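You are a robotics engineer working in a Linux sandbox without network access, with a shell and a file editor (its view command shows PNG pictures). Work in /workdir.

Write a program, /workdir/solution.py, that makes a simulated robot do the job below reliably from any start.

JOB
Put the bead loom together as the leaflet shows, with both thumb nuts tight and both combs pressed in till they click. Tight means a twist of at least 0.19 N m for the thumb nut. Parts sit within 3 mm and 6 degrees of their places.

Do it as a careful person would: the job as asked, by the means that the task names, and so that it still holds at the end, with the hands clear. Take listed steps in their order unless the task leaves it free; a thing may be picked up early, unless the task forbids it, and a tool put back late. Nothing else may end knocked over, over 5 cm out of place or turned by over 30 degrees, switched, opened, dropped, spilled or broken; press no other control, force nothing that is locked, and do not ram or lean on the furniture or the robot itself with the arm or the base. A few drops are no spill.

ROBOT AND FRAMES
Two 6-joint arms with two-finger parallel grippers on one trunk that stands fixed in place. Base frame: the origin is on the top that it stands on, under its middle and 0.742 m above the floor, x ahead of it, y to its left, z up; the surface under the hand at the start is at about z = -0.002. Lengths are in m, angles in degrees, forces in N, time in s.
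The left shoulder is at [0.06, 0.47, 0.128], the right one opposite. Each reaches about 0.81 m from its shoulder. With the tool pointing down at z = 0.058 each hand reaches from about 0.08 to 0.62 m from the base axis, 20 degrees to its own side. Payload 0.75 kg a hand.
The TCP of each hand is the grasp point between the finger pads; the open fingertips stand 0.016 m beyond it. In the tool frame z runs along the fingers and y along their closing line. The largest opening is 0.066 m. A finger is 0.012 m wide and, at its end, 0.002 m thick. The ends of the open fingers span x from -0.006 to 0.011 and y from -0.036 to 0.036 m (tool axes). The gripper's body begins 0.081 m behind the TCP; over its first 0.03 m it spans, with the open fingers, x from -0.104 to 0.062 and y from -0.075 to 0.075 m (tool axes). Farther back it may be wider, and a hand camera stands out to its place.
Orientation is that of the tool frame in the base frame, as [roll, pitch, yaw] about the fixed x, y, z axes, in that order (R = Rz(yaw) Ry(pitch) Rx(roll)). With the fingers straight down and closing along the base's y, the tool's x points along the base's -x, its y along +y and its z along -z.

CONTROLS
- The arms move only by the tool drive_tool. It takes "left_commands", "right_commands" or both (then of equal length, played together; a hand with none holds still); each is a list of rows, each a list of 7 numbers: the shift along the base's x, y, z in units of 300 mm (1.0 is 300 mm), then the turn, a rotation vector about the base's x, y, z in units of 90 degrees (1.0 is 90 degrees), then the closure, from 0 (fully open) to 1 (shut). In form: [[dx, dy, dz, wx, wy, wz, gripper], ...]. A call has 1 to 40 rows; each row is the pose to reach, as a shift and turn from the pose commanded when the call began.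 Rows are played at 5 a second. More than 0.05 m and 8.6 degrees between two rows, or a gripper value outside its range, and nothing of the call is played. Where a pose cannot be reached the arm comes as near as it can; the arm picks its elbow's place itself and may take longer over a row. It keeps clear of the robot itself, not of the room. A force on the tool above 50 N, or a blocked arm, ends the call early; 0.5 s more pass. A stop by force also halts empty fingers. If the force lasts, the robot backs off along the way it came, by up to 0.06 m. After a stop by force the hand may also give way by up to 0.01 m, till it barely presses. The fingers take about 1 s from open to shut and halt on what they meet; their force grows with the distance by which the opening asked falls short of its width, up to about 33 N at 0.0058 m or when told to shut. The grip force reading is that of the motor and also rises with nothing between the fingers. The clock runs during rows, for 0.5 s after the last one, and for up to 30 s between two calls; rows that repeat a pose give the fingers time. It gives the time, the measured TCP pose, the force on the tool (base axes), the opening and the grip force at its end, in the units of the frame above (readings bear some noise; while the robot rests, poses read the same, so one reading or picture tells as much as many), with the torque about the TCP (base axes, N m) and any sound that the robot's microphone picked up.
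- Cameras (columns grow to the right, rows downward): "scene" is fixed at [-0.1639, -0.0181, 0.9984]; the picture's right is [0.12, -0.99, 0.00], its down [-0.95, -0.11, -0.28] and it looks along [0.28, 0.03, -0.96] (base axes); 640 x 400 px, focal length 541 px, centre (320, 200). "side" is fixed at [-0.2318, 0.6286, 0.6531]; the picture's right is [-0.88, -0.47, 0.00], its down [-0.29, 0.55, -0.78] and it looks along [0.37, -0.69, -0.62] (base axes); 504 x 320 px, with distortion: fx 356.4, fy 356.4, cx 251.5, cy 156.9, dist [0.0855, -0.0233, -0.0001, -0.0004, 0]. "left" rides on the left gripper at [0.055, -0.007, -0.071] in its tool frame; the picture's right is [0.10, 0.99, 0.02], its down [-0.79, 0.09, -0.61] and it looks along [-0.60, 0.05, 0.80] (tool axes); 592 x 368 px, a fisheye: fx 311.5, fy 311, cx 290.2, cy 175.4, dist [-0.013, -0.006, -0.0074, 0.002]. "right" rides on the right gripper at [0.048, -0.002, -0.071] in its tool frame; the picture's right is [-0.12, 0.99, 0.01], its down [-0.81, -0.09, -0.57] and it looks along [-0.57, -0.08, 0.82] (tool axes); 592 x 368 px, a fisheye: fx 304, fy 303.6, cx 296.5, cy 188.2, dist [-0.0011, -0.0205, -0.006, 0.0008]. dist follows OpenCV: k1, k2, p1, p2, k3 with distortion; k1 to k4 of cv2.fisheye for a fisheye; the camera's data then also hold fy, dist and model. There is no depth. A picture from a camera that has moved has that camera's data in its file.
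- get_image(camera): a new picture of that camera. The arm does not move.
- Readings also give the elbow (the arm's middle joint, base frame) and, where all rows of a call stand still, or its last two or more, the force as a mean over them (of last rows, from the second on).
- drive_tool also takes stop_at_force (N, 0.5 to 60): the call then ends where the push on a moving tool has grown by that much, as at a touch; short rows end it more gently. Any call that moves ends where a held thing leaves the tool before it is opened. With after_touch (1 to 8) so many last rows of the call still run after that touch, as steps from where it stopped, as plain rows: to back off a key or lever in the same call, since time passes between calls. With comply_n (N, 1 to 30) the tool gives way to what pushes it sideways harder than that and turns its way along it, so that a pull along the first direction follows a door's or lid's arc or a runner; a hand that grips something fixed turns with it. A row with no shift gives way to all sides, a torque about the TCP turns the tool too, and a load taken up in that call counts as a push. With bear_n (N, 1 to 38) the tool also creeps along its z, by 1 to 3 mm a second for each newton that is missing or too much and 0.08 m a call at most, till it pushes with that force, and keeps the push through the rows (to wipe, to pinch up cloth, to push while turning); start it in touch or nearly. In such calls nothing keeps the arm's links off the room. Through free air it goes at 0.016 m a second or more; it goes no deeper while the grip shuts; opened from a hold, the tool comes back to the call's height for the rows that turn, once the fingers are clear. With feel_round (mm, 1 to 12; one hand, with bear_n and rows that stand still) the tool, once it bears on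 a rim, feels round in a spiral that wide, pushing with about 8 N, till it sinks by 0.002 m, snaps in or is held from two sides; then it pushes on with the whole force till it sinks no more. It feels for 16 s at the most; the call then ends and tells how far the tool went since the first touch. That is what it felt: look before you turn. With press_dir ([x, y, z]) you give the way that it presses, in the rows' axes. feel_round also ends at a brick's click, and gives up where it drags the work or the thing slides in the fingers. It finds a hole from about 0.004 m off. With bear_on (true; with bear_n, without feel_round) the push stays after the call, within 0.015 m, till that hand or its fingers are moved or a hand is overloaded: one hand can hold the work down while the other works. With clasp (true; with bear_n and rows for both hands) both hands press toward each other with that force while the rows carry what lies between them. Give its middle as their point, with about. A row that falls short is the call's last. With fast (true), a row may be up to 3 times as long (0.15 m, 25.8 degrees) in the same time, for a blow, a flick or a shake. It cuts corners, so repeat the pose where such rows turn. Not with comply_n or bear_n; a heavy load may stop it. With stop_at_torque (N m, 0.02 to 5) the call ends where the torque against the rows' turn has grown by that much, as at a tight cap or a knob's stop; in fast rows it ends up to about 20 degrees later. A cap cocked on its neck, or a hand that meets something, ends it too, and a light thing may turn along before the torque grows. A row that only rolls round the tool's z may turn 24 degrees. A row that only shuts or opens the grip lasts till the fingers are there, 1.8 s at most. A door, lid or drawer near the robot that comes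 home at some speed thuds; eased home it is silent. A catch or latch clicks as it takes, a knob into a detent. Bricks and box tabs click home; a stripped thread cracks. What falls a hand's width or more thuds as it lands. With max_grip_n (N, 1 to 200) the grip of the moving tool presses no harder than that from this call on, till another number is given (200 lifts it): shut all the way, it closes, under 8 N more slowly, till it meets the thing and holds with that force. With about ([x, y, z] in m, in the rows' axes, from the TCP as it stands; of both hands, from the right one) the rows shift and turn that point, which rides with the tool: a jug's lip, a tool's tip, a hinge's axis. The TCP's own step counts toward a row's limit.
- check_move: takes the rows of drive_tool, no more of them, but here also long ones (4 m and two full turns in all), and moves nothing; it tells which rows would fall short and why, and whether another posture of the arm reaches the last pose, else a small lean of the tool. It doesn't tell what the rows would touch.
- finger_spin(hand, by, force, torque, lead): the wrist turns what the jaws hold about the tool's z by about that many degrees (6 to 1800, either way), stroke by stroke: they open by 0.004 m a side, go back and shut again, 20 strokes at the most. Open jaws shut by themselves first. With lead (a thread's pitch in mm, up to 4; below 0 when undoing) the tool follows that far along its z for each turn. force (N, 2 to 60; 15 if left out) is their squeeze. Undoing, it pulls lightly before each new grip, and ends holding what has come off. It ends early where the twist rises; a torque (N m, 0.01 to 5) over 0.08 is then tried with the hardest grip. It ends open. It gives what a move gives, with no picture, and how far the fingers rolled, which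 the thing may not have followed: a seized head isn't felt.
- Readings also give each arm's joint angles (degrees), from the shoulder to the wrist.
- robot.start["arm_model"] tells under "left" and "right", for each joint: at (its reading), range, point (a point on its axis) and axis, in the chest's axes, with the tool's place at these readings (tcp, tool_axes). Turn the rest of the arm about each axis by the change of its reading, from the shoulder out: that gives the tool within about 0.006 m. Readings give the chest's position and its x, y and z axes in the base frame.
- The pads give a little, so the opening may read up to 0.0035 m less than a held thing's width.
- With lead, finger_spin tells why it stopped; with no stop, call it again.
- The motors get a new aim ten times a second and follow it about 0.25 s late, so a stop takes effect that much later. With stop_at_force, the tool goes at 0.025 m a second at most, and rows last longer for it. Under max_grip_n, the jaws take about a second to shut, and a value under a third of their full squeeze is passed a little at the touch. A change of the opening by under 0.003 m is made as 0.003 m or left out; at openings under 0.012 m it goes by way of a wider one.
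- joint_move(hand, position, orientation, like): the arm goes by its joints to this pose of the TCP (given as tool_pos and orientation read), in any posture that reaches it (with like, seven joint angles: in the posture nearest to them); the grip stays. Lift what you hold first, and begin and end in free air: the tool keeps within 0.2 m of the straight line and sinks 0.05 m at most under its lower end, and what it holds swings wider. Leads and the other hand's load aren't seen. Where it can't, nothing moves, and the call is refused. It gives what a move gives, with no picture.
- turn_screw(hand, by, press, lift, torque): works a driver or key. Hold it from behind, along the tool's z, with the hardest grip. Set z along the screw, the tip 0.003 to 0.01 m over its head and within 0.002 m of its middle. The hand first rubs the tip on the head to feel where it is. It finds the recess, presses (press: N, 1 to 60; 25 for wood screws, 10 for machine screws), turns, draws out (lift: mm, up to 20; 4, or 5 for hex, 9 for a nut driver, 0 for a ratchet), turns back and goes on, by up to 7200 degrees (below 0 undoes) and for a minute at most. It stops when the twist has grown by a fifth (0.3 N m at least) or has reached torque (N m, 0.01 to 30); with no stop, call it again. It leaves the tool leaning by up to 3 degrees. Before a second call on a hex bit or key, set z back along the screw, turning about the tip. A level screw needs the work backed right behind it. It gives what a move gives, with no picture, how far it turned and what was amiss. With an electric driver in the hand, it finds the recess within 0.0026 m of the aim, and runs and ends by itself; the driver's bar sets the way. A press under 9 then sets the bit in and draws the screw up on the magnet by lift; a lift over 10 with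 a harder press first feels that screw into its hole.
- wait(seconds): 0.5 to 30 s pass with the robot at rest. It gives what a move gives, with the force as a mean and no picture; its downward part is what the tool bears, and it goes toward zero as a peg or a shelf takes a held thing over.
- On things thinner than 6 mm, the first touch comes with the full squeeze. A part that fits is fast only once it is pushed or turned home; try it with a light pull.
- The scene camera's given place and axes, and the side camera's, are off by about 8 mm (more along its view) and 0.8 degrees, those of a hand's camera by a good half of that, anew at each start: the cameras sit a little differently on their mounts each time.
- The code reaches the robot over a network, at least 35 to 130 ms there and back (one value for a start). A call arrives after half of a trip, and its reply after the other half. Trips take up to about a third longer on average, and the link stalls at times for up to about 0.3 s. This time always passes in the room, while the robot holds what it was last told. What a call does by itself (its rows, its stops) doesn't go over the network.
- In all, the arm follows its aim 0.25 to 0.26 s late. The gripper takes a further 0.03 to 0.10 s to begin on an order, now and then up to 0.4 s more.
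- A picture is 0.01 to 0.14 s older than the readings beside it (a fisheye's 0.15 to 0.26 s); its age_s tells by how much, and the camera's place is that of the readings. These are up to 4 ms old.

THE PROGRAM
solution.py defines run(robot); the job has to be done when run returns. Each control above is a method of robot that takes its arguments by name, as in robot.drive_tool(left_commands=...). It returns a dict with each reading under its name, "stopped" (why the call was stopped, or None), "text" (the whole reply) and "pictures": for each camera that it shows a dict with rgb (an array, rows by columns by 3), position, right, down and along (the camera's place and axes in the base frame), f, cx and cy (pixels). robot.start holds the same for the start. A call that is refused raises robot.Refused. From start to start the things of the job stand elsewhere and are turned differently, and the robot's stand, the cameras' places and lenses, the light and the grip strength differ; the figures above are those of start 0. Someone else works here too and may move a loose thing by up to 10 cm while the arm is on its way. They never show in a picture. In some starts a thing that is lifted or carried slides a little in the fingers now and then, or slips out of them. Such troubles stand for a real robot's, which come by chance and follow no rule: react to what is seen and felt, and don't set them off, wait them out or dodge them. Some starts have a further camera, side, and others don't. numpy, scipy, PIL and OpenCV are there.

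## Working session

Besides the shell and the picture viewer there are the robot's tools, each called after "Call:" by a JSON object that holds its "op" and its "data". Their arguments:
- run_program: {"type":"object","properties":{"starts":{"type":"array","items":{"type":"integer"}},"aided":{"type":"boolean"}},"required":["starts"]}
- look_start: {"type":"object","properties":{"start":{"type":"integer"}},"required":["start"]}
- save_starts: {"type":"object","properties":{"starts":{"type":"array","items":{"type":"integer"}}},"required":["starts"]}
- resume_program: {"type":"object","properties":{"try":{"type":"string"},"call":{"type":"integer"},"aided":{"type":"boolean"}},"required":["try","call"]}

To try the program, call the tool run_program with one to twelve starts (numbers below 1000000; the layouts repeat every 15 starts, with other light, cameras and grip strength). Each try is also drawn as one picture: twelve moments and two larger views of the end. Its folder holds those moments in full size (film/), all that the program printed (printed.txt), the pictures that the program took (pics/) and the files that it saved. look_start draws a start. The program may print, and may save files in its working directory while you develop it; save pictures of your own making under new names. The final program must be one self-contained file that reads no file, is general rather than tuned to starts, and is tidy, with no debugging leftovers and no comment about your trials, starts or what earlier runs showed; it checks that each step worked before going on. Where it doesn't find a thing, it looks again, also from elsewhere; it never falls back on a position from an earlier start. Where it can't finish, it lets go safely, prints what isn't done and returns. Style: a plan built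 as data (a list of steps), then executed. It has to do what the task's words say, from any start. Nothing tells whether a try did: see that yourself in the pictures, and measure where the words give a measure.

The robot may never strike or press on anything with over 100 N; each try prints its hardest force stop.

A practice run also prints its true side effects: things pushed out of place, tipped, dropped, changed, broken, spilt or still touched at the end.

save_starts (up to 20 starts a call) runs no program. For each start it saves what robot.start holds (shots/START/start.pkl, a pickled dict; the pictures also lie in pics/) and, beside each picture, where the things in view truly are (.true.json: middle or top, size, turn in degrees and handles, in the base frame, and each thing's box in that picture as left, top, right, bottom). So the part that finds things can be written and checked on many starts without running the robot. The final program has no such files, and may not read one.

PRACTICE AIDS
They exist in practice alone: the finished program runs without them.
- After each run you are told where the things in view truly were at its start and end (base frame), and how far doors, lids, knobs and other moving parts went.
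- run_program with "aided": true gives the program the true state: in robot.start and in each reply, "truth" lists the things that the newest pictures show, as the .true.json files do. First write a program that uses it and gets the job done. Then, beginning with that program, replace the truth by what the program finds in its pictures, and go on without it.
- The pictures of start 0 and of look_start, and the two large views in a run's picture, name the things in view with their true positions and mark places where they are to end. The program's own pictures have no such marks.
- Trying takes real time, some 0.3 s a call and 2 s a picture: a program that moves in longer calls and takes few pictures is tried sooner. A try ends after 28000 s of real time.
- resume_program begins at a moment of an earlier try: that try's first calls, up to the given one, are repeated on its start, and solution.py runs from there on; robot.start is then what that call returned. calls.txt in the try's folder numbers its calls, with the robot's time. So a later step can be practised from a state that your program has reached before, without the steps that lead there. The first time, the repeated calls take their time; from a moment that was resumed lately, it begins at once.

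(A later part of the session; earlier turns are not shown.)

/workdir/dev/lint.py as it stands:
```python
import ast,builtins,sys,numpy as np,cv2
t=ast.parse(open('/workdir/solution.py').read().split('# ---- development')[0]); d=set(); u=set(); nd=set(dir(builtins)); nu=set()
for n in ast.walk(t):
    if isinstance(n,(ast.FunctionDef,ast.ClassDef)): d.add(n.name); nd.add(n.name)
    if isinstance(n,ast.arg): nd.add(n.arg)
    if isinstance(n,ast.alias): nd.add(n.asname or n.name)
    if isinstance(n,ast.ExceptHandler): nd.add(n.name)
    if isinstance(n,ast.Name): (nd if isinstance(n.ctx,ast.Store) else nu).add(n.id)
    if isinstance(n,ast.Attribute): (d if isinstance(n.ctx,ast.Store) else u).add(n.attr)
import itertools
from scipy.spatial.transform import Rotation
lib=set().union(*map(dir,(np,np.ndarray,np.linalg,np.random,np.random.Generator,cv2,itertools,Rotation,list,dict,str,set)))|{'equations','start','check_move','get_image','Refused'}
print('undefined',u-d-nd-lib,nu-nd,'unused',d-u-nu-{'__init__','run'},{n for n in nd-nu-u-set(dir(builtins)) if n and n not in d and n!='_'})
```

```bash
cd /workdir && ls && wc -l src/* dev/*.py && cat build.sh && cat dev/hook.py && cat dev/br.py
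```

```text
build.sh
dev
pics
runs
shots
solution.py
src
start0
  133 src/a_geom.py
   79 src/b_shape.py
  157 src/c_models.py
  337 src/d_vision.py
  114 src/e_arm.py
  103 src/f_bench.py
  268 src/g_job.py
   62 dev/ba.py
   28 dev/br.py
   32 dev/click.py
   58 dev/ek.py
   34 dev/explib.py
   49 dev/fing.py
   59 dev/hook.py
   24 dev/kin0.py
   34 dev/layout.py
   12 dev/lib.py
   34 dev/lib0.py
   13 dev/lint.py
   14 dev/mont.py
   32 dev/ov.py
   11 dev/plot.py
   56 dev/pmodels.py
   19 dev/t1.py
   12 dev/t2.py
   11 dev/z.py
 1785 total
#!/bin/bash
cd /workdir
if [ "$1" = final ]; then cat src/*.py | grep -v -e '#DEV' -e '\.log("' > solution.py; else cat src/*.py dev/hook.py > solution.py; fi
python3 -c "import solution"
python3 dev/lint.py


# ---- development logging
import pickle as _pk, time as _tm, traceback as _tb
np.set_printoptions(suppress=True,linewidth=200,precision=2)
_T=[]; _S=[]; _G={'n':0,'truth':None,'t':0}
def _log(self,*a): _T.append('    # '+' '.join(str(np.round(x,2)) if isinstance(x,(float,np.floating)) else str(x) for x in a))
Job.log=_log
class _Rec:
    def __init__(s,r): s.r=r; s.start=r.start; s.Refused=r.Refused; s.seen={}; s.truth(r.start,True)
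    def truth(s,o,quiet=False):
        for t in o.get('truth') or []:
            k=(t['name'],tuple(t['centre']),t['yaw'],t['tilt'])
            if k not in s.seen and not quiet: _T.append(f"      TRUE {k}")
            s.seen[k]=1
    def __getattr__(s,name):
        def f(**k):
            _G['n']+=1; h=k.get('hand') or ('left' if 'left_commands' in k else 'right')
            a={x:(len(v) if x.endswith('commands') else v) for x,v in k.items()}
            try: o=getattr(s.r,name)(**k)
            except Exception as e: _T.append(f"{_G['n']} {name} {a} REFUSED {e}"); raise
            if name=='get_image': _T.append(f"{_G['n']} image {k['camera']} pic {len(_S)}"); _S.append(dict(data={x:v for x,v in o['pictures'][k['camera']].items() if x!='rgb'},cam=k['camera'],fits=[]))
            elif name=='check_move': _T.append(f"{_G['n']} check {o['text'][:150]}")
            else:
                extra=[l for l in o['text'].split('\n') if not l.startswith(('time','left_','right_','chest','left joints','right joints','stopped','stops so far'))]
                _G['t']=o.get('time',_G['t']); a=' '.join(f"{x.replace('_commands','')}={v}" for x,v in a.items())
                _T.append(f"{_G['n']} {name.replace('drive_tool','')} {a} t={o.get('time')} p={o.get(h+'_tool_pos')} F={o.get(h+'_contact_force')} Mz={o.get(h+'_moment',[0]*3)[2]} w={o.get(h+'_grip_width')} {(o['stopped'] or '').replace('; the commanded pose is now the measured one',' [sync]')} {extra or ''}")
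            s.truth(o); return o
        return f
def _frames(w):
    F=list(w.things)+list(w.cameras.values())
    for f in F:
        if f.parent and f.parent not in F: F.append(f.parent)
    return F
def _state(w,cov):
    return dict(mean=w.mean.copy(),cov=np.linalg.cholesky(w.cov+1e-10*np.eye(len(w.cov)))[np.tril_indices(len(w.cov))].astype(np.float32) if cov else None,
        frames={f.slot.start:(f.parent.slot.start if f.parent else None,f.anchor.copy(),getattr(f,'joints',None)) for f in _frames(w)})
_fit=World.fit
def _fit2(w,picture,things,*a,**k):
    first=bool(_S) and not _S[-1]['fits']; before=_state(w,first); t=_tm.time()
    m=_fit(w,picture,things,*a,**k); r=w.report
    if _S and len(_S[-1]['fits'])<4: _S[-1]['fits'].append(([f.name for f in things],before))
    if _S: _S[-1]['after']=_state(w,False)
    _T.append(f"      fit {r[0]:.2f} chi {r[3]:.0f} s={w.size:.3f} "+' '.join(f"{f.name.replace('right ','R').replace('left ','L')}:{s:.2f}/{n:.0f}" for f,s,n in zip(things,r[1],r[2]) if n>3)+f" ({_tm.time()-t:.1f}s)")
    return m
World.fit=_fit2
_J=[]; _go=Arm.go
def _go2(a,*g,**k):
    q=a.wrist.joints.copy(); r=_go(a,*g,**k); _J.append((_G['n'],a.side,k,q,a.wrist.joints.copy(),a.aim.copy(),a.wound.copy(),r['stopped'])); return r
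Arm.go=_go2
_run=run
def run(robot):
    t=_tm.time()
    try: _run(_Rec(robot))
    except Exception: _T.append(_tb.format_exc()); print(_T[-1][-600:])
    finally:
        open('trace.txt','w').write('\n'.join(_T)+'\n')
        st={k:v for k,v in robot.start.items() if k!='pictures'}; st['pictures']={c:{x:v for x,v in p.items() if x!='rgb'} for c,p in robot.start['pictures'].items()}
        _pk.dump((st,_S),open('snap.pkl','wb')); _pk.dump(_J,open('joints.pkl','wb')); print('real',round(_tm.time()-t))
# brief trace: br.py run from to  -> compact
import sys,re,glob
d=sorted(glob.glob(f'/workdir/runs/*{sys.argv[1]}'))[-1]; L=open(d+'/trace.txt').read().split('\n'); opt=sys.argv[4] if len(sys.argv)>4 else ''
a=next(i for i,l in enumerate(L) if re.search(sys.argv[2],l)); b=next((i for i,l in enumerate(L) if i>a and re.search(sys.argv[3],l)),len(L))
out=[]
def nums(s): return re.sub(r'(-?\d+\.\d*)',lambda m:f'{float(m.group(1)):.1f}',re.sub(r'\s+',' ',s).replace('[ ','[').replace(' ]',']'))
for l in L[a:b]:
    s=l.strip()
    if s.startswith('# '):
        if s.startswith('# short') and 's' not in opt: continue
        if s.startswith('# at') and 'a' not in opt: continue
        out.append(('\n' if re.match('# (STEP|sweep|TROUBLE)',s) else '')+nums(s[2:]))
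    elif s.startswith('TRUE'):
        m=re.match(r"TRUE \('(.*?)', \((.*?)\), (.*?), (.*?)\)",s)
        if 'T' in opt or ('B' in opt and 'base' in m.group(1)): out.append(f"<{m.group(1).split()[-1]} {','.join(str(round(float(x)*1e3)) for x in m.group(2).split(','))} {float(m.group(3)):.0f} {m.group(4)}>")
    elif s.startswith('fit'):
        if 'f' in opt: out.append(s)
    elif ' image ' in s: out.append('P'+s.split()[-1])
    elif re.match(r'\d+ check',s): out.append('c')
    elif re.match(r'\d+ ',s):
        m=re.match(r'(\d+) +(\S+)(.*?) t=\S+ p=\[(.*?)\] F=\[(.*?)\] Mz=(\S+) w=(\S+) (.*)',s+' ')
        if not m: out.append(s[:200]); continue
        n,h,o,p,F,Mz,w,rest=m.groups(); rest=re.sub(r'stopped in row (\d+) \(\w+ hand\): ',r'STOP\1 ',rest).strip()[:90]
        if 'v' in opt: out.append(f"\n{n}:{h.split('=')[-1]}{o} ({','.join(f'{float(x)*1e3:.1f}' for x in p.split(','))}) F({','.join(f'{float(x):.0f}' for x in F.split(','))}) M{Mz} w{float(w)*1e3:.1f} {rest}")
        elif 'torque' in o: out.append(f"{n}:M{Mz} w{float(w)*1e3:.1f} {rest}".strip())
        elif 'bear' in o or rest: out.append(f"{n}:{o.strip()} F{F.split(',')[2]} {rest}".strip())
    else: out.append(s)
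print(' | '.join(out))
```

```bash
cd /workdir && cat src/a_geom.py src/b_shape.py src/c_models.py
```

```text
"""Puts the bead loom together: ends, thumb nuts, combs, rollers and spool.

Edge models of the parts are fitted to the pictures. One Kalman filter holds the places of
all things, their common size and the errors of the cameras and arms. Lengths are in mm,
angles in degrees, and poses are 4 x 4 matrices in the base frame.
"""
import itertools
from typing import NamedTuple

import cv2
import numpy as np
from scipy.spatial import ConvexHull
from scipy.spatial.transform import Rotation

SIDES = {"right": -1, "left": 1}
RAD = np.pi / 180


# ---------------------------------------------------------------- geometry

def pose(shift=(0, 0, 0), turn=(0, 0, 0)):
    """The pose with this position and this rotation vector."""
    T = np.eye(4)
    T[:3, :3] = cv2.Rodrigues(np.asarray(turn, float) * RAD)[0]
    T[:3, 3] = shift
    return T


def flat(x=0, y=0, z=0, yaw=0):
    return pose((x, y, z), (0, 0, yaw))


def inv(T):
    return np.linalg.inv(T)


def apply(T, points):
    return np.asarray(points, float) @ T[:3, :3].T + T[:3, 3]


def nudged(T, step):
    """T shifted by step[:3] and turned about its own origin by step[3:], in the outer axes."""
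    out = pose(turn=step[3:]) @ T
    out[:3, 3] = T[:3, 3] + step[:3]
    return out


def raised(T, height):
    return flat(z=height) @ T


def level(T, height):
    return raised(T, height - T[2, 3])


def step_between(A, B):
    """The step for which nudged(A, step) is B."""
    turn = Rotation.from_matrix(B[:3, :3] @ A[:3, :3].T).as_rotvec() / RAD
    return np.r_[B[:3, 3] - A[:3, 3], turn]


def length(v):
    return np.linalg.norm(v, axis=-1)


def unit(v):
    return v / np.maximum(length(v), 1e-9)[..., None]


def wrap(angle, period=360):
    return (angle + period / 2) % period - period / 2


def yaw_of(T):
    return np.arctan2(-T[0, 1], T[1, 1]) / RAD


def tilt_of(T):
    return np.arccos(np.clip(T[2, 2], -1, 1)) / RAD


def turn_twists(axes, points):
    """Twists (velocity at the origin, spin), one column for each degree about an axis."""
    return RAD * np.hstack([np.cross(points, axes), axes]).T


def free_twists(axes, origin):
    """Twists of the six numbers of a step that is taken at origin, along the columns of axes."""
    return np.hstack([np.vstack([axes, np.zeros((3, 3))]), turn_twists(axes.T, origin)])


def read_pose(reply, side):
    T = pose(np.multiply(reply[side + "_tool_pos"], 1000))
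    T[:3, :3] = Rotation.from_euler("xyz", reply[side + "_orientation"], degrees=True).as_matrix()
    return T


class Chain:
    """The kinematics of one arm."""

    def __init__(self, start, side):
        model = start["arm_model"][side]
        chest = pose(np.multiply(start["chest position"], 1000))
        chest[:3, :3] = np.transpose(start["chest axes"])
        self.used = length(model["axis"]) > 0.5
        self.zero = np.array(model["at"])[self.used]
        self.limits = np.array(model["range"])[self.used]
        self.points = apply(chest, np.multiply(model["point"], 1000))[self.used]
        self.axes = unit(np.array(model["axis"])[self.used]) @ chest[:3, :3].T
        self.tool = read_pose(start, side)

    def forward(self, joints):
        """The tool's pose and the twists of the joints."""
        T, axes, points = np.eye(4), [], []
        for angle, axis, point in zip(joints - self.zero, self.axes, self.points):
            axes.append(T[:3, :3] @ axis)
            points.append(apply(T, point))
            T = T @ pose(point, axis * angle) @ pose(-point)
        return T @ self.tool, turn_twists(np.array(axes), np.array(points))

    def solve(self, target, joints, wrist=False):
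        """Joint angles for a pose, near the given ones; the wrist alone gives only x, y and yaw."""
        joints = np.array(joints, float)
        for _ in range(40):
            T, twists = self.forward(joints)
            rates = np.vstack([twists[:3] + np.cross(twists[3:].T, T[:3, 3]).T, twists[3:] / RAD])
            if wrist:
                rates[2:5] = rates[:, :3] = 0
            step = np.linalg.solve(rates.T @ rates + 1e-4 * np.eye(6), rates.T @ step_between(T, target))
            joints += step / max(1, abs(step).max() / 20)
            if abs(step).max() < 1e-3:
                break
        return joints


# ---------------------------------------------------------------- shapes

class Shape:
    """Convex solids, which hide things, and sampled edges, which a camera may see."""

    def __init__(self, spacing=1.5):
        self.spacing = spacing
        self.solids, self.corners, self.edges, self.rods = [], [], [], []

    def solid(self, corners):
        self.corners.append(np.array(corners, float))
        self.solids.append(np.unique(ConvexHull(corners).equations.round(5), axis=0))

    def path(self, *points):
        for a, b in zip(np.array(points[:-1], float), np.array(points[1:], float)):
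            count = max(1, int(length(b - a) / self.spacing))
            along = (np.arange(count)[:, None] + 0.5) / count
            self.edges.append((a + along * (b - a), np.tile((b - a) / count, (count, 1))))

    def frame(self, xs, ys, z):
        self.path(*[(xs[i], ys[j], z) for i, j in ((0, 0), (1, 0), (1, 1), (0, 1), (0, 0))])

    def box(self, xs, ys, zs, edges=True):
        self.solid(list(itertools.product(xs, ys, zs)))
        if edges:
            for z in zs:
                self.frame(xs, ys, z)
            for x, y in itertools.product(xs, ys):
                self.path((x, y, zs[0]), (x, y, zs[1]))

    @staticmethod
    def circle(count, axis):
        angle = np.arange(count) * 2 * np.pi / count
        return np.roll(np.c_[0 * angle, np.cos(angle), np.sin(angle)], axis, axis=1)

    def ring(self, centre, radius, axis=2):
        count = 16 if radius < 6 else 48
        out = self.circle(count, axis)
        steps = np.cross(np.eye(3)[axis], out) * radius * 2 * np.pi / count
        self.edges += zip(np.split(centre + out * radius, 4), np.split(steps, 4))

    def rod(self, a, b, radius, rims=(True, True)):
        a, b = np.array(a, float), np.array(b, float)
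        axis = int(np.argmax(abs(b - a)))
        self.solid(np.vstack([end + radius * self.circle(16, axis) for end in (a, b)]))
        self.rods.append((a, b, radius))
        for end in itertools.compress((a, b), rims):
            self.ring(end, radius, axis)

    def outline(self, eye):
        """The edges as seen from eye: points, steps to their neighbours, and edge numbers."""
        edges = list(self.edges)
        for a, b, radius in self.rods:
            axis = unit(b - a)
            out = eye - a - axis * ((eye - a) @ axis)
            near = min(radius / max(length(out), 1e-6), 1)
            flanks = Shape()
            for sign in (-1, 1):
                aside = radius * (near * unit(out) + sign * np.sqrt(1 - near ** 2) * np.cross(axis, unit(out)))
                flanks.path(a + aside, b + aside)
            edges += flanks.edges
        numbers = np.repeat(np.arange(len(edges)), [len(points) for points, _ in edges])
        return np.vstack([e[0] for e in edges]), np.vstack([e[1] for e in edges]), numbers

    def hides(self, eye, points, margin):
        """Which points lie behind the solids, grown by margin."""
        hidden = np.zeros(len(points), bool)
        for planes in self.solids:
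            start = points @ planes[:, :3].T + planes[:, 3] - margin
            rate = (eye - points) @ planes[:, :3].T + 1e-12
            cut = -start / rate
            hidden |= np.where(rate < 0, cut, 0).max(1) < np.where(rate > 0, cut, 1).min(1)
        return hidden

    def distance(self, points):
        """A lower bound of each point's distance from the solids; below zero inside."""
        return np.min([(points @ planes[:, :3].T + planes[:, 3]).max(1) for planes in self.solids], axis=0)


# ---------------------------------------------------------------- the kit, at nominal size

DOWN = pose(turn=(0, 180, 0))
FINGERTIP = 16
PAD = np.array([4.5, 0, 11])
FULL_OPENING = 66
BASE_TOP, BOARD_TOP, FOOT_TOP, POST_TOP = 18.7, 11.8, 7.6, 59.9
STUD, STUD_TOP, DOWEL, END_MIDDLE, SLOT = 50, 35.8, 120, 91, 6.3


def base_shape():
    shape = Shape(4)
    shape.box((-149.9, 149.9), (-44.85, 44.85), (0, 17.3))
    shape.rod((0, 0, BASE_TOP), (0, 0, 46.6), 2.4)
    for sign in (-1, 1):
        shape.rod((sign * STUD, 0, BASE_TOP), (sign * STUD, 0, STUD_TOP - 0.6), 3)
        shape.rod((sign * DOWEL, 0, BASE_TOP), (sign * DOWEL, 0, 24.6), 2.85)
    return shape


def board_shape(sign):
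    shape = Shape(4)
    shape.box((-119.8, 119.8), (-74.8, 74.8), (0, BOARD_TOP))
    shape.box((-88, -72), (-65 * sign, -5 * sign), (BOARD_TOP, 18))
    for side in (-1, 1):
        shape.box((-12, 12), (42 * sign + 9.3 * side, 42 * sign + 13.3 * side), (BOARD_TOP, 16.7))
    return shape


def end_shape():
    shape = Shape()
    front, back, cheek, notch = -0.8, 14.3, 45.4, 31.3
    shape.box((-56, 56), (-21.9, 21.9), (0, FOOT_TOP), edges=False)
    shape.box((front, back), (-28, 28), (0, POST_TOP), edges=False)
    shape.frame((front, back), (-28, 28), POST_TOP)
    shape.frame((SLOT - 3.05, SLOT + 3), (-24.05, 24.05), POST_TOP)
    shape.frame((-56, front), (-21.9, 21.9), FOOT_TOP)
    shape.ring((STUD - END_MIDDLE, 0, FOOT_TOP), 3.25)
    shape.ring((DOWEL - END_MIDDLE, 0, FOOT_TOP), 3.5)
    shape.path((front, -21.9, 0), (-56, -21.9, 0), (-56, 21.9, 0), (front, 21.9, 0))
    shape.path((back, -22, FOOT_TOP), (56, -22, FOOT_TOP), (56, 22, FOOT_TOP), (back, 22, FOOT_TOP))
    shape.path((56, -28, 0), (56, 28, 0))
    for sign in (-1, 1):
        inner, outer = 22.1 * sign, 28 * sign
        for xs, top in (((back, 39.3), cheek), ((39.3, 48.1), notch), ((48.1, 56), cheek)):
            shape.box(xs, (inner, outer), (0, top), edges=False)
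        for y in (inner, outer):
            shape.path((back, y, cheek), (39.3, y, cheek), (39.3, y, notch), (48.1, y, notch),
                       (48.1, y, cheek), (56, y, cheek), (56, y, FOOT_TOP))
        for x in (39.3, 48.1, 56):
            shape.path((x, inner, cheek), (x, outer, cheek))
        shape.path((front, outer, POST_TOP), (front, outer, 0), (56, outer, 0))
        shape.path((back, outer, POST_TOP), (back, outer, cheek))
        shape.path((-56, 21.9 * sign, 0), (-56, 21.9 * sign, FOOT_TOP))
    return shape


def nut_shape():
    shape = Shape()
    shape.rod((0, 0, 4.5), (0, 0, 14), 12.3)
    shape.rod((0, 0, 0), (0, 0, 4.5), 7.7)
    for z in (0, 14):
        shape.ring((0, 0, z), 3.6)
    return shape


def comb_shape():
    shape = Shape()
    shape.box((-2.4, 2.4), (-22.8, 22.8), (0, 16.5))
    shape.box((-2.5, 2.5), (-22, 22), (16.5, 22), edges=False)
    shape.frame((-2.5, 2.5), (-22, 22), 22)
    return shape


def roller_shape():
    shape = Shape()
    shape.rod((0, -21.2, 0), (0, 21.2, 0), 9.85)
    for sign in (-1, 1):
        shape.rod((0, 21.2 * sign, 0), (0, 30 * sign, 0), 3.85, rims=(False, True))
    return shape


def spool_shape():
    shape = Shape()
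    shape.rod((0, 0, 3), (0, 0, 36.9), 12.7)
    for face, inner in ((0, 3), (39.9, 36.9)):
        shape.rod((0, 0, face), (0, 0, inner), 14)
        shape.ring((0, 0, face), 2.85)
    return shape


def finger_shape(sign):
    """One finger in the tool's axes, its gripping face at y = 0."""
    shape, mirror = Shape(), np.array([1, sign, 1])
    tip = [(0.2, 0, FINGERTIP), (10.2, 0, FINGERTIP), (10.2, 1.35, FINGERTIP), (0.2, 1.35, FINGERTIP)]
    shape.path(*mirror * [(-12.3, 3.44, -18.6), *tip[:3], (15.8, 12, -10.6)])
    shape.solid(mirror * (tip + list(itertools.product((-25, 25), (7, 29.3), [-54]))))
    knuckle = ((6, -36), (30, -36), (42, -48), (42, -70), (6, -70))
    shape.solid(mirror * [(x, y, z) for x in (-5, 24) for y, z in knuckle])
    return shape


def hand_points(opening):
    """Points on the outside of a hand, in the tool's axes."""
    share = np.linspace(0, 1, 15)[:, None, None]
    tip = np.array([(x, y, FINGERTIP) for x in (0, 5, 10.2) for y in (0, 1.5)])
    root = np.array([(x, y, -54) for x in (-25, 0, 25) for y in (7, 29.3)])
    knuckle = [(x, y, z) for x in (-5, 24) for y, z in ((30, -36), (42, -48))]
    finger = np.vstack([*(tip + share * (root - tip)), knuckle]) + [0, opening / 2, 0]
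    body = [(x, y, -81) for x in range(-104, 63, 15) for y in range(-75, 76, 15) if abs(x) < 40 or abs(y) < 40]
    camera = itertools.product((40, 55, 70), (-20, 0, 20), [-62])
    return np.vstack([finger, finger * [1, -1, 1], body, list(camera)])


class Rest(NamedTuple):
    """A way for a part to lie: tipped by angle about its axis 0 or 1, along which it is gripped."""
    axis: int
    angle: float
    grip: tuple
    width: float


class Kind(NamedTuple):
    """A kind of part. Its first rest is the upright one."""
    shape: Shape
    home: tuple     # place and turn on the left parts board
    holder: str
    seat: tuple     # place on the holder, on the loom's left side
    entry: float    # the way down from the first touch to the seat
    twins: list     # the turns after which it is the same
    rests: tuple


def twins(yaws, spins=(0,)):
    return [flat(yaw=yaw) @ pose(turn=(0, spin, 0)) for yaw in yaws for spin in spins]


ROUND = twins(range(0, 360, 10))
KINDS = {
    "end": Kind(end_shape(), (41, -35, BOARD_TOP, 0), "base", (END_MIDDLE, 0, BASE_TOP), 17.6, twins([0]),
                (Rest(0, 0, (6.7, 0, 45), 15),)),
    "nut": Kind(nut_shape(), (-85, 42, 16, 0), "end", (STUD - END_MIDDLE, 0, FOOT_TOP), 10.4, ROUND,
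                (Rest(0, 0, (0, 0, 6.5), 25),)),
    "comb": Kind(comb_shape(), (-80, -35, BOARD_TOP, 0), "end", (SLOT, 0, POST_TOP - 6.3), 6.3, twins([0, 180]),
                 (Rest(0, 0, (0, 0, 16), 5),)),
    "roller": Kind(roller_shape(), (0, 42, 21.8, 90), "end", (43.7, 0, 35.5), 14, twins([0, 180], range(-20, 21, 5)),
                   (Rest(0, 0, (0, 0, 0), 20),)),
    "spool": Kind(spool_shape(), (85, 42, BOARD_TOP, 0), "base", (0, 0, BASE_TOP), 31.5, ROUND,
                  (Rest(0, 0, (0, 0, 22), 26),)),
}

JOINT_DRIFT = np.array([0.3, 0.5, 0.6, 0.5, 0.6, 0.4])
JOINT_PLAY = np.array([0.15, 0.1, 0.1, 0.2, 0.2, 0.2])
JOINT_STICK = np.array([0.12, 0.85, 0.45, 0.15, 0.2, 0.15])
JOINT_SAG = np.array([0, 0.1, 0, 0, 0.6, 0])
```

```bash
cd /workdir && cat src/d_vision.py
```

```text
# ---------------------------------------------------------------- pictures

class Picture:
    """One camera picture: its lens, its colours and its edges."""

    BINS = 8

    def __init__(self, camera, data):
        self.camera = camera
        self.rgb = np.asarray(data["rgb"], np.float32)
        self.extent = np.array(self.rgb.shape[1::-1])
        self.given = pose(np.multiply(data["position"], 1000))
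        self.given[:3, :3] = Rotation.from_matrix(np.c_[data["right"], data["down"], data["along"]]).as_matrix()
        self.focal = np.array([data["f"], data.get("fy", data["f"])])
        self.centre = np.array([data["cx"], data["cy"]])
        self.fisheye = data.get("model") == "fisheye"
        self.dist = np.r_[data.get("dist", []), np.zeros(5)]
        mix = np.float32([[0.4, 0.45, 0.15], [0.6, 0, -0.6], [0.35, -0.7, 0.35]])
        smooth = cv2.GaussianBlur(self.rgb @ mix.T, (0, 0), 0.6)
        light = cv2.GaussianBlur(smooth[..., 0], (0, 0), 8)[..., None] + 40
        self.slopes = [cv2.Scharr(smooth, -1, *order) / (32 * light) for order in ((1, 0), (0, 1))]
        self.faint = max(0.012, 2.2 * float(np.median(length(self.slopes[0][::3, ::3]))))
        self.maps = {}

    def project(self, points):
        """Pixels of points that are given in the camera's frame."""
        k = self.dist
        if self.fisheye:
            angle = np.minimum(np.arctan2(length(points[:, :2]), points[:, 2]), 1.35)
            plane = unit(points[:, :2]) * (angle * np.polyval([*k[3::-1], 1], angle ** 2))[:, None]
        else:
            plane = points[:, :2] / np.maximum(points[:, 2:], 1)
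            square = np.minimum(length(plane) ** 2, 1.5)
            plane = plane * np.polyval([k[4], k[1], k[0], 1], square)[:, None]
        return plane * self.focal + self.centre

    def shows(self, pixels):
        inside = np.all((pixels > 4) & (pixels < self.extent - 5), axis=1)
        return inside & (length((pixels - self.centre) / self.focal) < (0.9 if self.fisheye else 9))

    @staticmethod
    def sample(image, pixels):
        return cv2.remap(image, np.float32(pixels), None, cv2.INTER_LINEAR)

    def crossings(self, pixels, normals, reach):
        """The edges met along each normal: their distances and strengths (0 to 1)."""
        steps = np.arange(-reach - 0.5, reach + 0.6, 0.5)
        line = pixels[:, None] + steps[:, None] * normals[:, None]
        aside = (normals[:, ::-1] * [1.5, -1.5])[:, None]
        slope = length(sum(self.sample(image, line + k * aside) * normals[:, axis, None, None]
                           for axis, image in enumerate(self.slopes) for k in (-1, 0, 1))) / 3
        before, here, after = slope[:, :-2], slope[:, 1:-1], slope[:, 2:]
        peak = (here > before) & (here >= after)
        fine = np.where(peak, 0.25 * (after - before) / np.maximum(2 * here - before - after, 1e-9), 0)
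        rival = cv2.dilate(here, np.ones((1, 11), np.uint8))
        strength = here ** 2 / (here ** 2 + self.faint ** 2) * np.sqrt(here / (rival + 1e-9))
        return steps[1:-1] + fine, peak * strength

    def edge_map(self, slack):
        """For each direction, how well an edge is met within slack pixels, less what chance gives."""
        if slack not in self.maps:
            maps = []
            size = 2 * int(slack) + 1
            for angle in np.arange(self.BINS) * np.pi / self.BINS:
                c, s = float(np.cos(angle)), float(np.sin(angle))
                if (0, angle) not in self.maps:
                    across, along = (cv2.blur(cv2.transform((a * self.slopes[0] + b * self.slopes[1]) ** 2,
                                                            np.ones((1, 3))), (3, 3)) for a, b in ((c, s), (-s, c)))
                    self.maps[0, angle] = across / (across + 4 * along + (1.7 * self.faint) ** 2)
                near = cv2.dilate(self.maps[0, angle], cv2.getStructuringElement(cv2.MORPH_ELLIPSE, (size, size)))
                near = cv2.GaussianBlur(near, (0, 0), 0.3 + 0.6 * slack) - 0.5 * cv2.blur(near, (41, 41))
                near[[0, -1]] = near[:, [0, -1]] = 0.1
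                maps.append(near)
            self.maps[slack] = np.array(maps)
        return self.maps[slack]

    def match(self, pixels, normals, slack):
        """How well each set of pixels lies on edges with these normals."""
        bins = np.round(np.arctan2(normals[:, 1], normals[:, 0]) * self.BINS / np.pi).astype(int) % self.BINS
        spots = np.clip(pixels + 0.5, 0, np.float32(self.extent - 1)).astype(np.int32)
        return self.edge_map(slack)[bins, spots[..., 1], spots[..., 0]]


# ---------------------------------------------------------------- what is known

class Frame:
    """A pose that hangs on a parent, with six unknown numbers of correction in the filter."""

    def __init__(self, world, shape=None, name="", sized=False):
        self.world, self.shape, self.name, self.sized = world, shape, name, sized
        self.slot = world.allot(np.zeros(6))
        self.parent, self.anchor = None, np.eye(4)
        self.share = self.shown = 0

    def put(self, parent, local, spread):
        """Starts afresh from this pose in the parent's frame, as unsure as spread says."""
        self.parent, self.anchor = parent, local
        self.world.forget(self.slot, spread)

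    def loosen(self, spread, pivot=(0, 0, 0)):
        """Allows for a move of unknown size; its turn is about the pivot, a point of this frame."""
        mix = np.eye(6)
        mix[:3, 3:] = RAD * np.cross(np.eye(3), self.local[:3, :3] @ np.multiply(pivot, self.scale))
        self.world.cov[self.slot, self.slot] += mix @ np.diag(np.square(spread)) @ mix.T

    @property
    def scale(self):
        return self.world.size if self.sized else 1.0

    @property
    def local(self):
        return nudged(self.anchor, self.world.mean[self.slot])

    @property
    def pose(self):
        return self.locate()[0]

    def at(self, local):
        """The base frame's view of a pose that is given in this frame, at nominal size."""
        T = local.copy()
        T[:3, 3] *= self.scale
        return self.pose @ T

    def view(self, T):
        """The inverse of at."""
        local = inv(self.pose) @ T
        local[:3, 3] /= self.scale
        return local

    def locate(self):
        """The pose, and its twist for each unknown of the filter."""
        local = self.local
        outer, twists = np.eye(4), np.zeros((6, len(self.world.mean)))
        if self.parent:
            outer, twists = self.parent.locate()
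            if self.parent.sized:
                twists[:3, 0] += outer[:3, :3] @ local[:3, 3]
                local[:3, 3] *= self.world.size
        T = outer @ local
        twists[:, self.slot] = free_twists(outer[:3, :3], T[:3, 3])
        return T, twists


class Wrist(Frame):
    """The true place of a tool: its reading, moved by the joints' unknown errors."""

    def __init__(self, world, chain):
        super().__init__(world)
        self.chain = chain
        self.offsets = world.allot([1.5, 1.5, 1.5, 2.5, 2.5, 2.5])
        self.drift = world.allot(JOINT_DRIFT)
        self.play = world.allot(JOINT_PLAY)
        self.joints, self.solved, self.twists = chain.zero, None, None

    def read(self, joints):
        """Takes a new reading; the farther the arm has gone, the less is known of its errors."""
        gone = abs(joints - self.joints)
        self.world.forget(self.play, JOINT_PLAY, np.exp(-0.05 - gone / 0.6 - gone.max() / 8))
        self.world.forget(self.drift, JOINT_DRIFT, np.exp(-(length(gone) / 60) ** 2 - length(gone) / 400))
        self.world.forget(self.slot, [0.3, 0.3, 0.3, 0.1, 0.1, 0.1], np.exp(-0.05 - gone.max() / 5))
        self.joints = joints

    @property
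    def errors(self):
        return sum(self.world.mean[slot] for slot in (self.offsets, self.drift, self.play))

    def locate(self):
        joints = self.joints + self.errors
        if not np.array_equal(joints, self.solved):
            self.solved, (self.anchor, self.twists) = joints, self.chain.forward(joints)
        T, twists = super().locate()
        for slot in (self.offsets, self.drift, self.play):
            twists[:, slot] = self.twists
        return T, twists

    def joints_for(self, T, near, wrist=False):
        """The joint readings at which the tool truly has this pose."""
        return self.chain.solve(nudged(T, -self.world.mean[self.slot]), near + self.errors, wrist) - self.errors


class Sketch:
    """The visible edges of some things in a picture, and how they move with the unknowns."""

    def __init__(self, world, picture, things):
        camera, camera_twists = world.cameras[picture.camera].locate()
        eye, back = camera[:3, 3], inv(camera)
        parts, self.motions = [], []
        for index, thing in enumerate(things):
            T, twists = thing.locate()
            points, steps, numbers = thing.shape.outline(apply(inv(T), eye) / thing.scale)
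            arms = points @ T[:3, :3].T
            parts.append((T[:3, 3] + arms * thing.scale, steps @ T[:3, :3].T * thing.scale, arms * thing.sized,
                          numbers + 200 * index, np.full(len(points), index), np.arange(len(points))))
            self.motions.append(twists - camera_twists)
        columns = [np.concatenate(column) for column in zip(*parts)]
        points, owners = columns[0], columns[4]
        seen = picture.shows(picture.project(apply(back, points)))
        for other in world.solids():
            into = inv(other.pose)
            own = owners[seen] == (things.index(other) if other in things else -1)
            margin = np.where(own, -0.15, -0.15 if other.sized else 0.5)[:, None]
            lifted = points[seen] + unit(eye - points[seen]) * np.where(own, 0, 1.5)[:, None]
            seen[seen] = ~other.shape.hides(apply(into, eye) / other.scale, apply(into, lifted) / other.scale, margin)
        self.points, steps, self.growth, self.edges, self.owners, self.index = [column[seen] for column in columns]
        self.pixels = picture.project(apply(back, self.points))
        self.lens = np.stack([picture.project(apply(back, self.points + 0.01 * axis)) - self.pixels
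                              for axis in np.eye(3)], axis=2) / 0.01
        tangents = np.einsum("nij,nj->ni", self.lens, steps)
        self.normals = unit(tangents[:, ::-1] * [1, -1])
        self.weights = np.minimum(length(tangents) / 4, 1.5)

    def rates(self, directions):
        """How far each pixel moves along its direction for a unit of each unknown."""
        pull = np.einsum("nij,ni->nj", self.lens, np.broadcast_to(directions, self.pixels.shape))
        wrench = np.hstack([pull, np.cross(self.points, pull)])
        rates = np.vstack([wrench[self.owners == index] @ motion for index, motion in enumerate(self.motions)])
        rates[:, 0] += (pull * self.growth).sum(1)
        return rates


class World:
    """The filter: the mean and covariance of all unknowns, the first being the parts' size."""

    def __init__(self):
        self.mean, self.cov = np.zeros(0), np.zeros((0, 0))
        self.allot([0.06])
        self.cameras, self.things = {}, []
        self.random = np.random.default_rng(0)

    @property
    def size(self):
        return 1 + self.mean[0]

    def allot(self, spread):
        slot = slice(len(self.mean), len(self.mean) + len(spread))
        self.mean, self.cov = np.pad(self.mean, (0, len(spread))), np.pad(self.cov, (0, len(spread)))
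        self.forget(slot, spread)
        return slot

    def forget(self, slot, spread, keep=0.0):
        """Lets some unknowns fade toward zero with this spread; keep is the share that stays."""
        keep = np.broadcast_to(keep, len(spread))
        self.mean[slot] *= keep
        self.cov[slot] *= keep[:, None]
        self.cov[:, slot] *= keep
        self.doubt(slot, np.sqrt(1 - keep ** 2) * spread)

    def doubt(self, slot, spread):
        self.cov[slot, slot] += np.diag(np.square(spread) + 1e-8)

    def solids(self):
        return [thing for thing in self.things if thing.parent]

    def guesses(self, picture, things, root, count):
        """Likely corrections, in units of the spread, from a search that goes from coarse to fine."""
        sketch = Sketch(self, picture, things)
        if len(sketch.pixels) < 8:
            return []
        _, sizes, ways = np.linalg.svd(sketch.rates(sketch.normals) @ root, full_matrices=False)
        sizes = sizes / np.sqrt(len(sketch.pixels))
        if sizes[0] < 1.2:
            return []
        ways, sizes = ways[sizes > 0.3][:9], sizes[sizes > 0.3][:9]
        total = np.cumsum(sketch.weights)
        some = np.searchsorted(total, np.linspace(0, total[-1], 160, endpoint=False))
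        basis = np.stack([sketch.rates(axis)[some] @ root @ ways.T for axis in np.eye(2)], axis=1)
        basis, pixels = np.float32(basis.reshape(-1, len(sizes)).T), np.float32(sketch.pixels[some])
        slacks = [6, 3, 1.5, 0.7]
        while len(slacks) > 1 and np.prod(1 + 2 * sizes / slacks[1]) < 5000:
            slacks.pop(0)
        tries = int(np.clip(8 * np.prod(1 + 2 * sizes / slacks[0]), 500, 30000))
        crowd = 1.2 * self.random.standard_normal((tries, len(sizes)))

        def merit(trials, slack):
            moved = pixels + (np.float32(trials) @ basis).reshape(len(trials), -1, 2)
            return picture.match(moved, sketch.normals[some], slack).mean(1) - 0.003 * (trials ** 2).sum(1)

        crowd = crowd[np.argsort(-merit(crowd, slacks[0]))[:60]]
        for slack in np.repeat(slacks, 3):
            noise = self.random.standard_normal((len(crowd), 24, len(sizes))) * np.minimum(0.5 * slack / sizes, 0.5)
            noise[:, 0] = 0
            trials = crowd[:, None] + noise
            merits = merit(trials.reshape(-1, len(sizes)), slack).reshape(len(crowd), -1)
            order = np.argsort(-merits.max(1))[:max(20, int(0.85 * len(crowd)))]
            crowd = trials[order, merits.argmax(1)[order]]
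        best = []
        for guess in crowd:
            if all(length((guess - other) * sizes) > 2 for other in best):
                best.append(guess)
        return [guess @ ways for guess in best[:count]]

    def settle(self, picture, things, prior, root, guess):
        """Pulls the model's edges onto the picture's, starting from a guess."""
        information = np.eye(len(guess))
        for widths in ((2.0, 1.6, 1.3), (1.1, 0.9, 0.8), (0.7, 0.7)):
            self.mean, origin = prior + root @ guess, guess
            sketch = Sketch(self, picture, things)
            if len(sketch.pixels) < 8:
                return -np.inf, 0 * guess, np.eye(len(guess)), np.zeros((2, len(things)))
            rates = sketch.rates(sketch.normals) @ root
            offsets, strengths = picture.crossings(sketch.pixels, sketch.normals, round(2.5 * widths[0]) + 1)
            for width in widths:
                odds = strengths * np.exp(-0.5 * ((offsets - (rates @ (guess - origin))[:, None]) / width) ** 2)
                goals = (odds * offsets).sum(1) / (odds.sum(1) + 1e-9)
                trust = sketch.weights * odds.sum(1) / (odds.sum(1) + 0.25)
                weights = trust / (0.5 * width ** 2 + 0.03 * np.bincount(sketch.edges, trust)[sketch.edges])
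                information = np.eye(len(guess)) + rates.T @ (rates * weights[:, None])
                guess = np.linalg.solve(information, rates.T @ (weights * (goals + rates @ origin)))
        met, shown = (np.bincount(sketch.owners, w, len(things)) for w in (sketch.weights * odds.max(1), sketch.weights))
        merit = (met.sum() + 3) / (shown.sum() + 15) - 0.003 * guess @ guess
        self.last = sketch, goals, trust, weights  #DEV
        return merit, guess, information, np.array([met / (shown + 1e-9), shown])

    def fit(self, picture, things, least=0.4, count=3):
        """Corrects the filter by these things' edges, if enough are met; notes each one's share met."""
        prior, root = self.mean.copy(), np.linalg.cholesky(self.cov + 1e-10 * np.eye(len(self.cov)))
        starts = [np.zeros(len(prior))] + self.guesses(picture, things, root, count)
        merit, guess, information, (shares, shown) = max(
            (self.settle(picture, things, prior, root, start) for start in starts), key=lambda result: result[0])
        self.mean = prior
        if merit > least:
            self.mean = prior + root @ guess
            self.cov = root @ np.linalg.solve(information, root.T)
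        for thing, share, amount in zip(things, shares, shown):
            thing.share, thing.shown = share * (merit > least), amount
        self.report = merit, shares, shown, guess @ guess  #DEV
        return merit

    def save(self):
        return self.mean.copy(), self.cov.copy(), [(t.parent, t.anchor, t.share, t.shown) for t in self.things]

    def restore(self, saved):
        self.mean, self.cov = saved[0].copy(), saved[1].copy()
        for thing, state in zip(self.things, saved[2]):
            thing.parent, thing.anchor, thing.share, thing.shown = state
```

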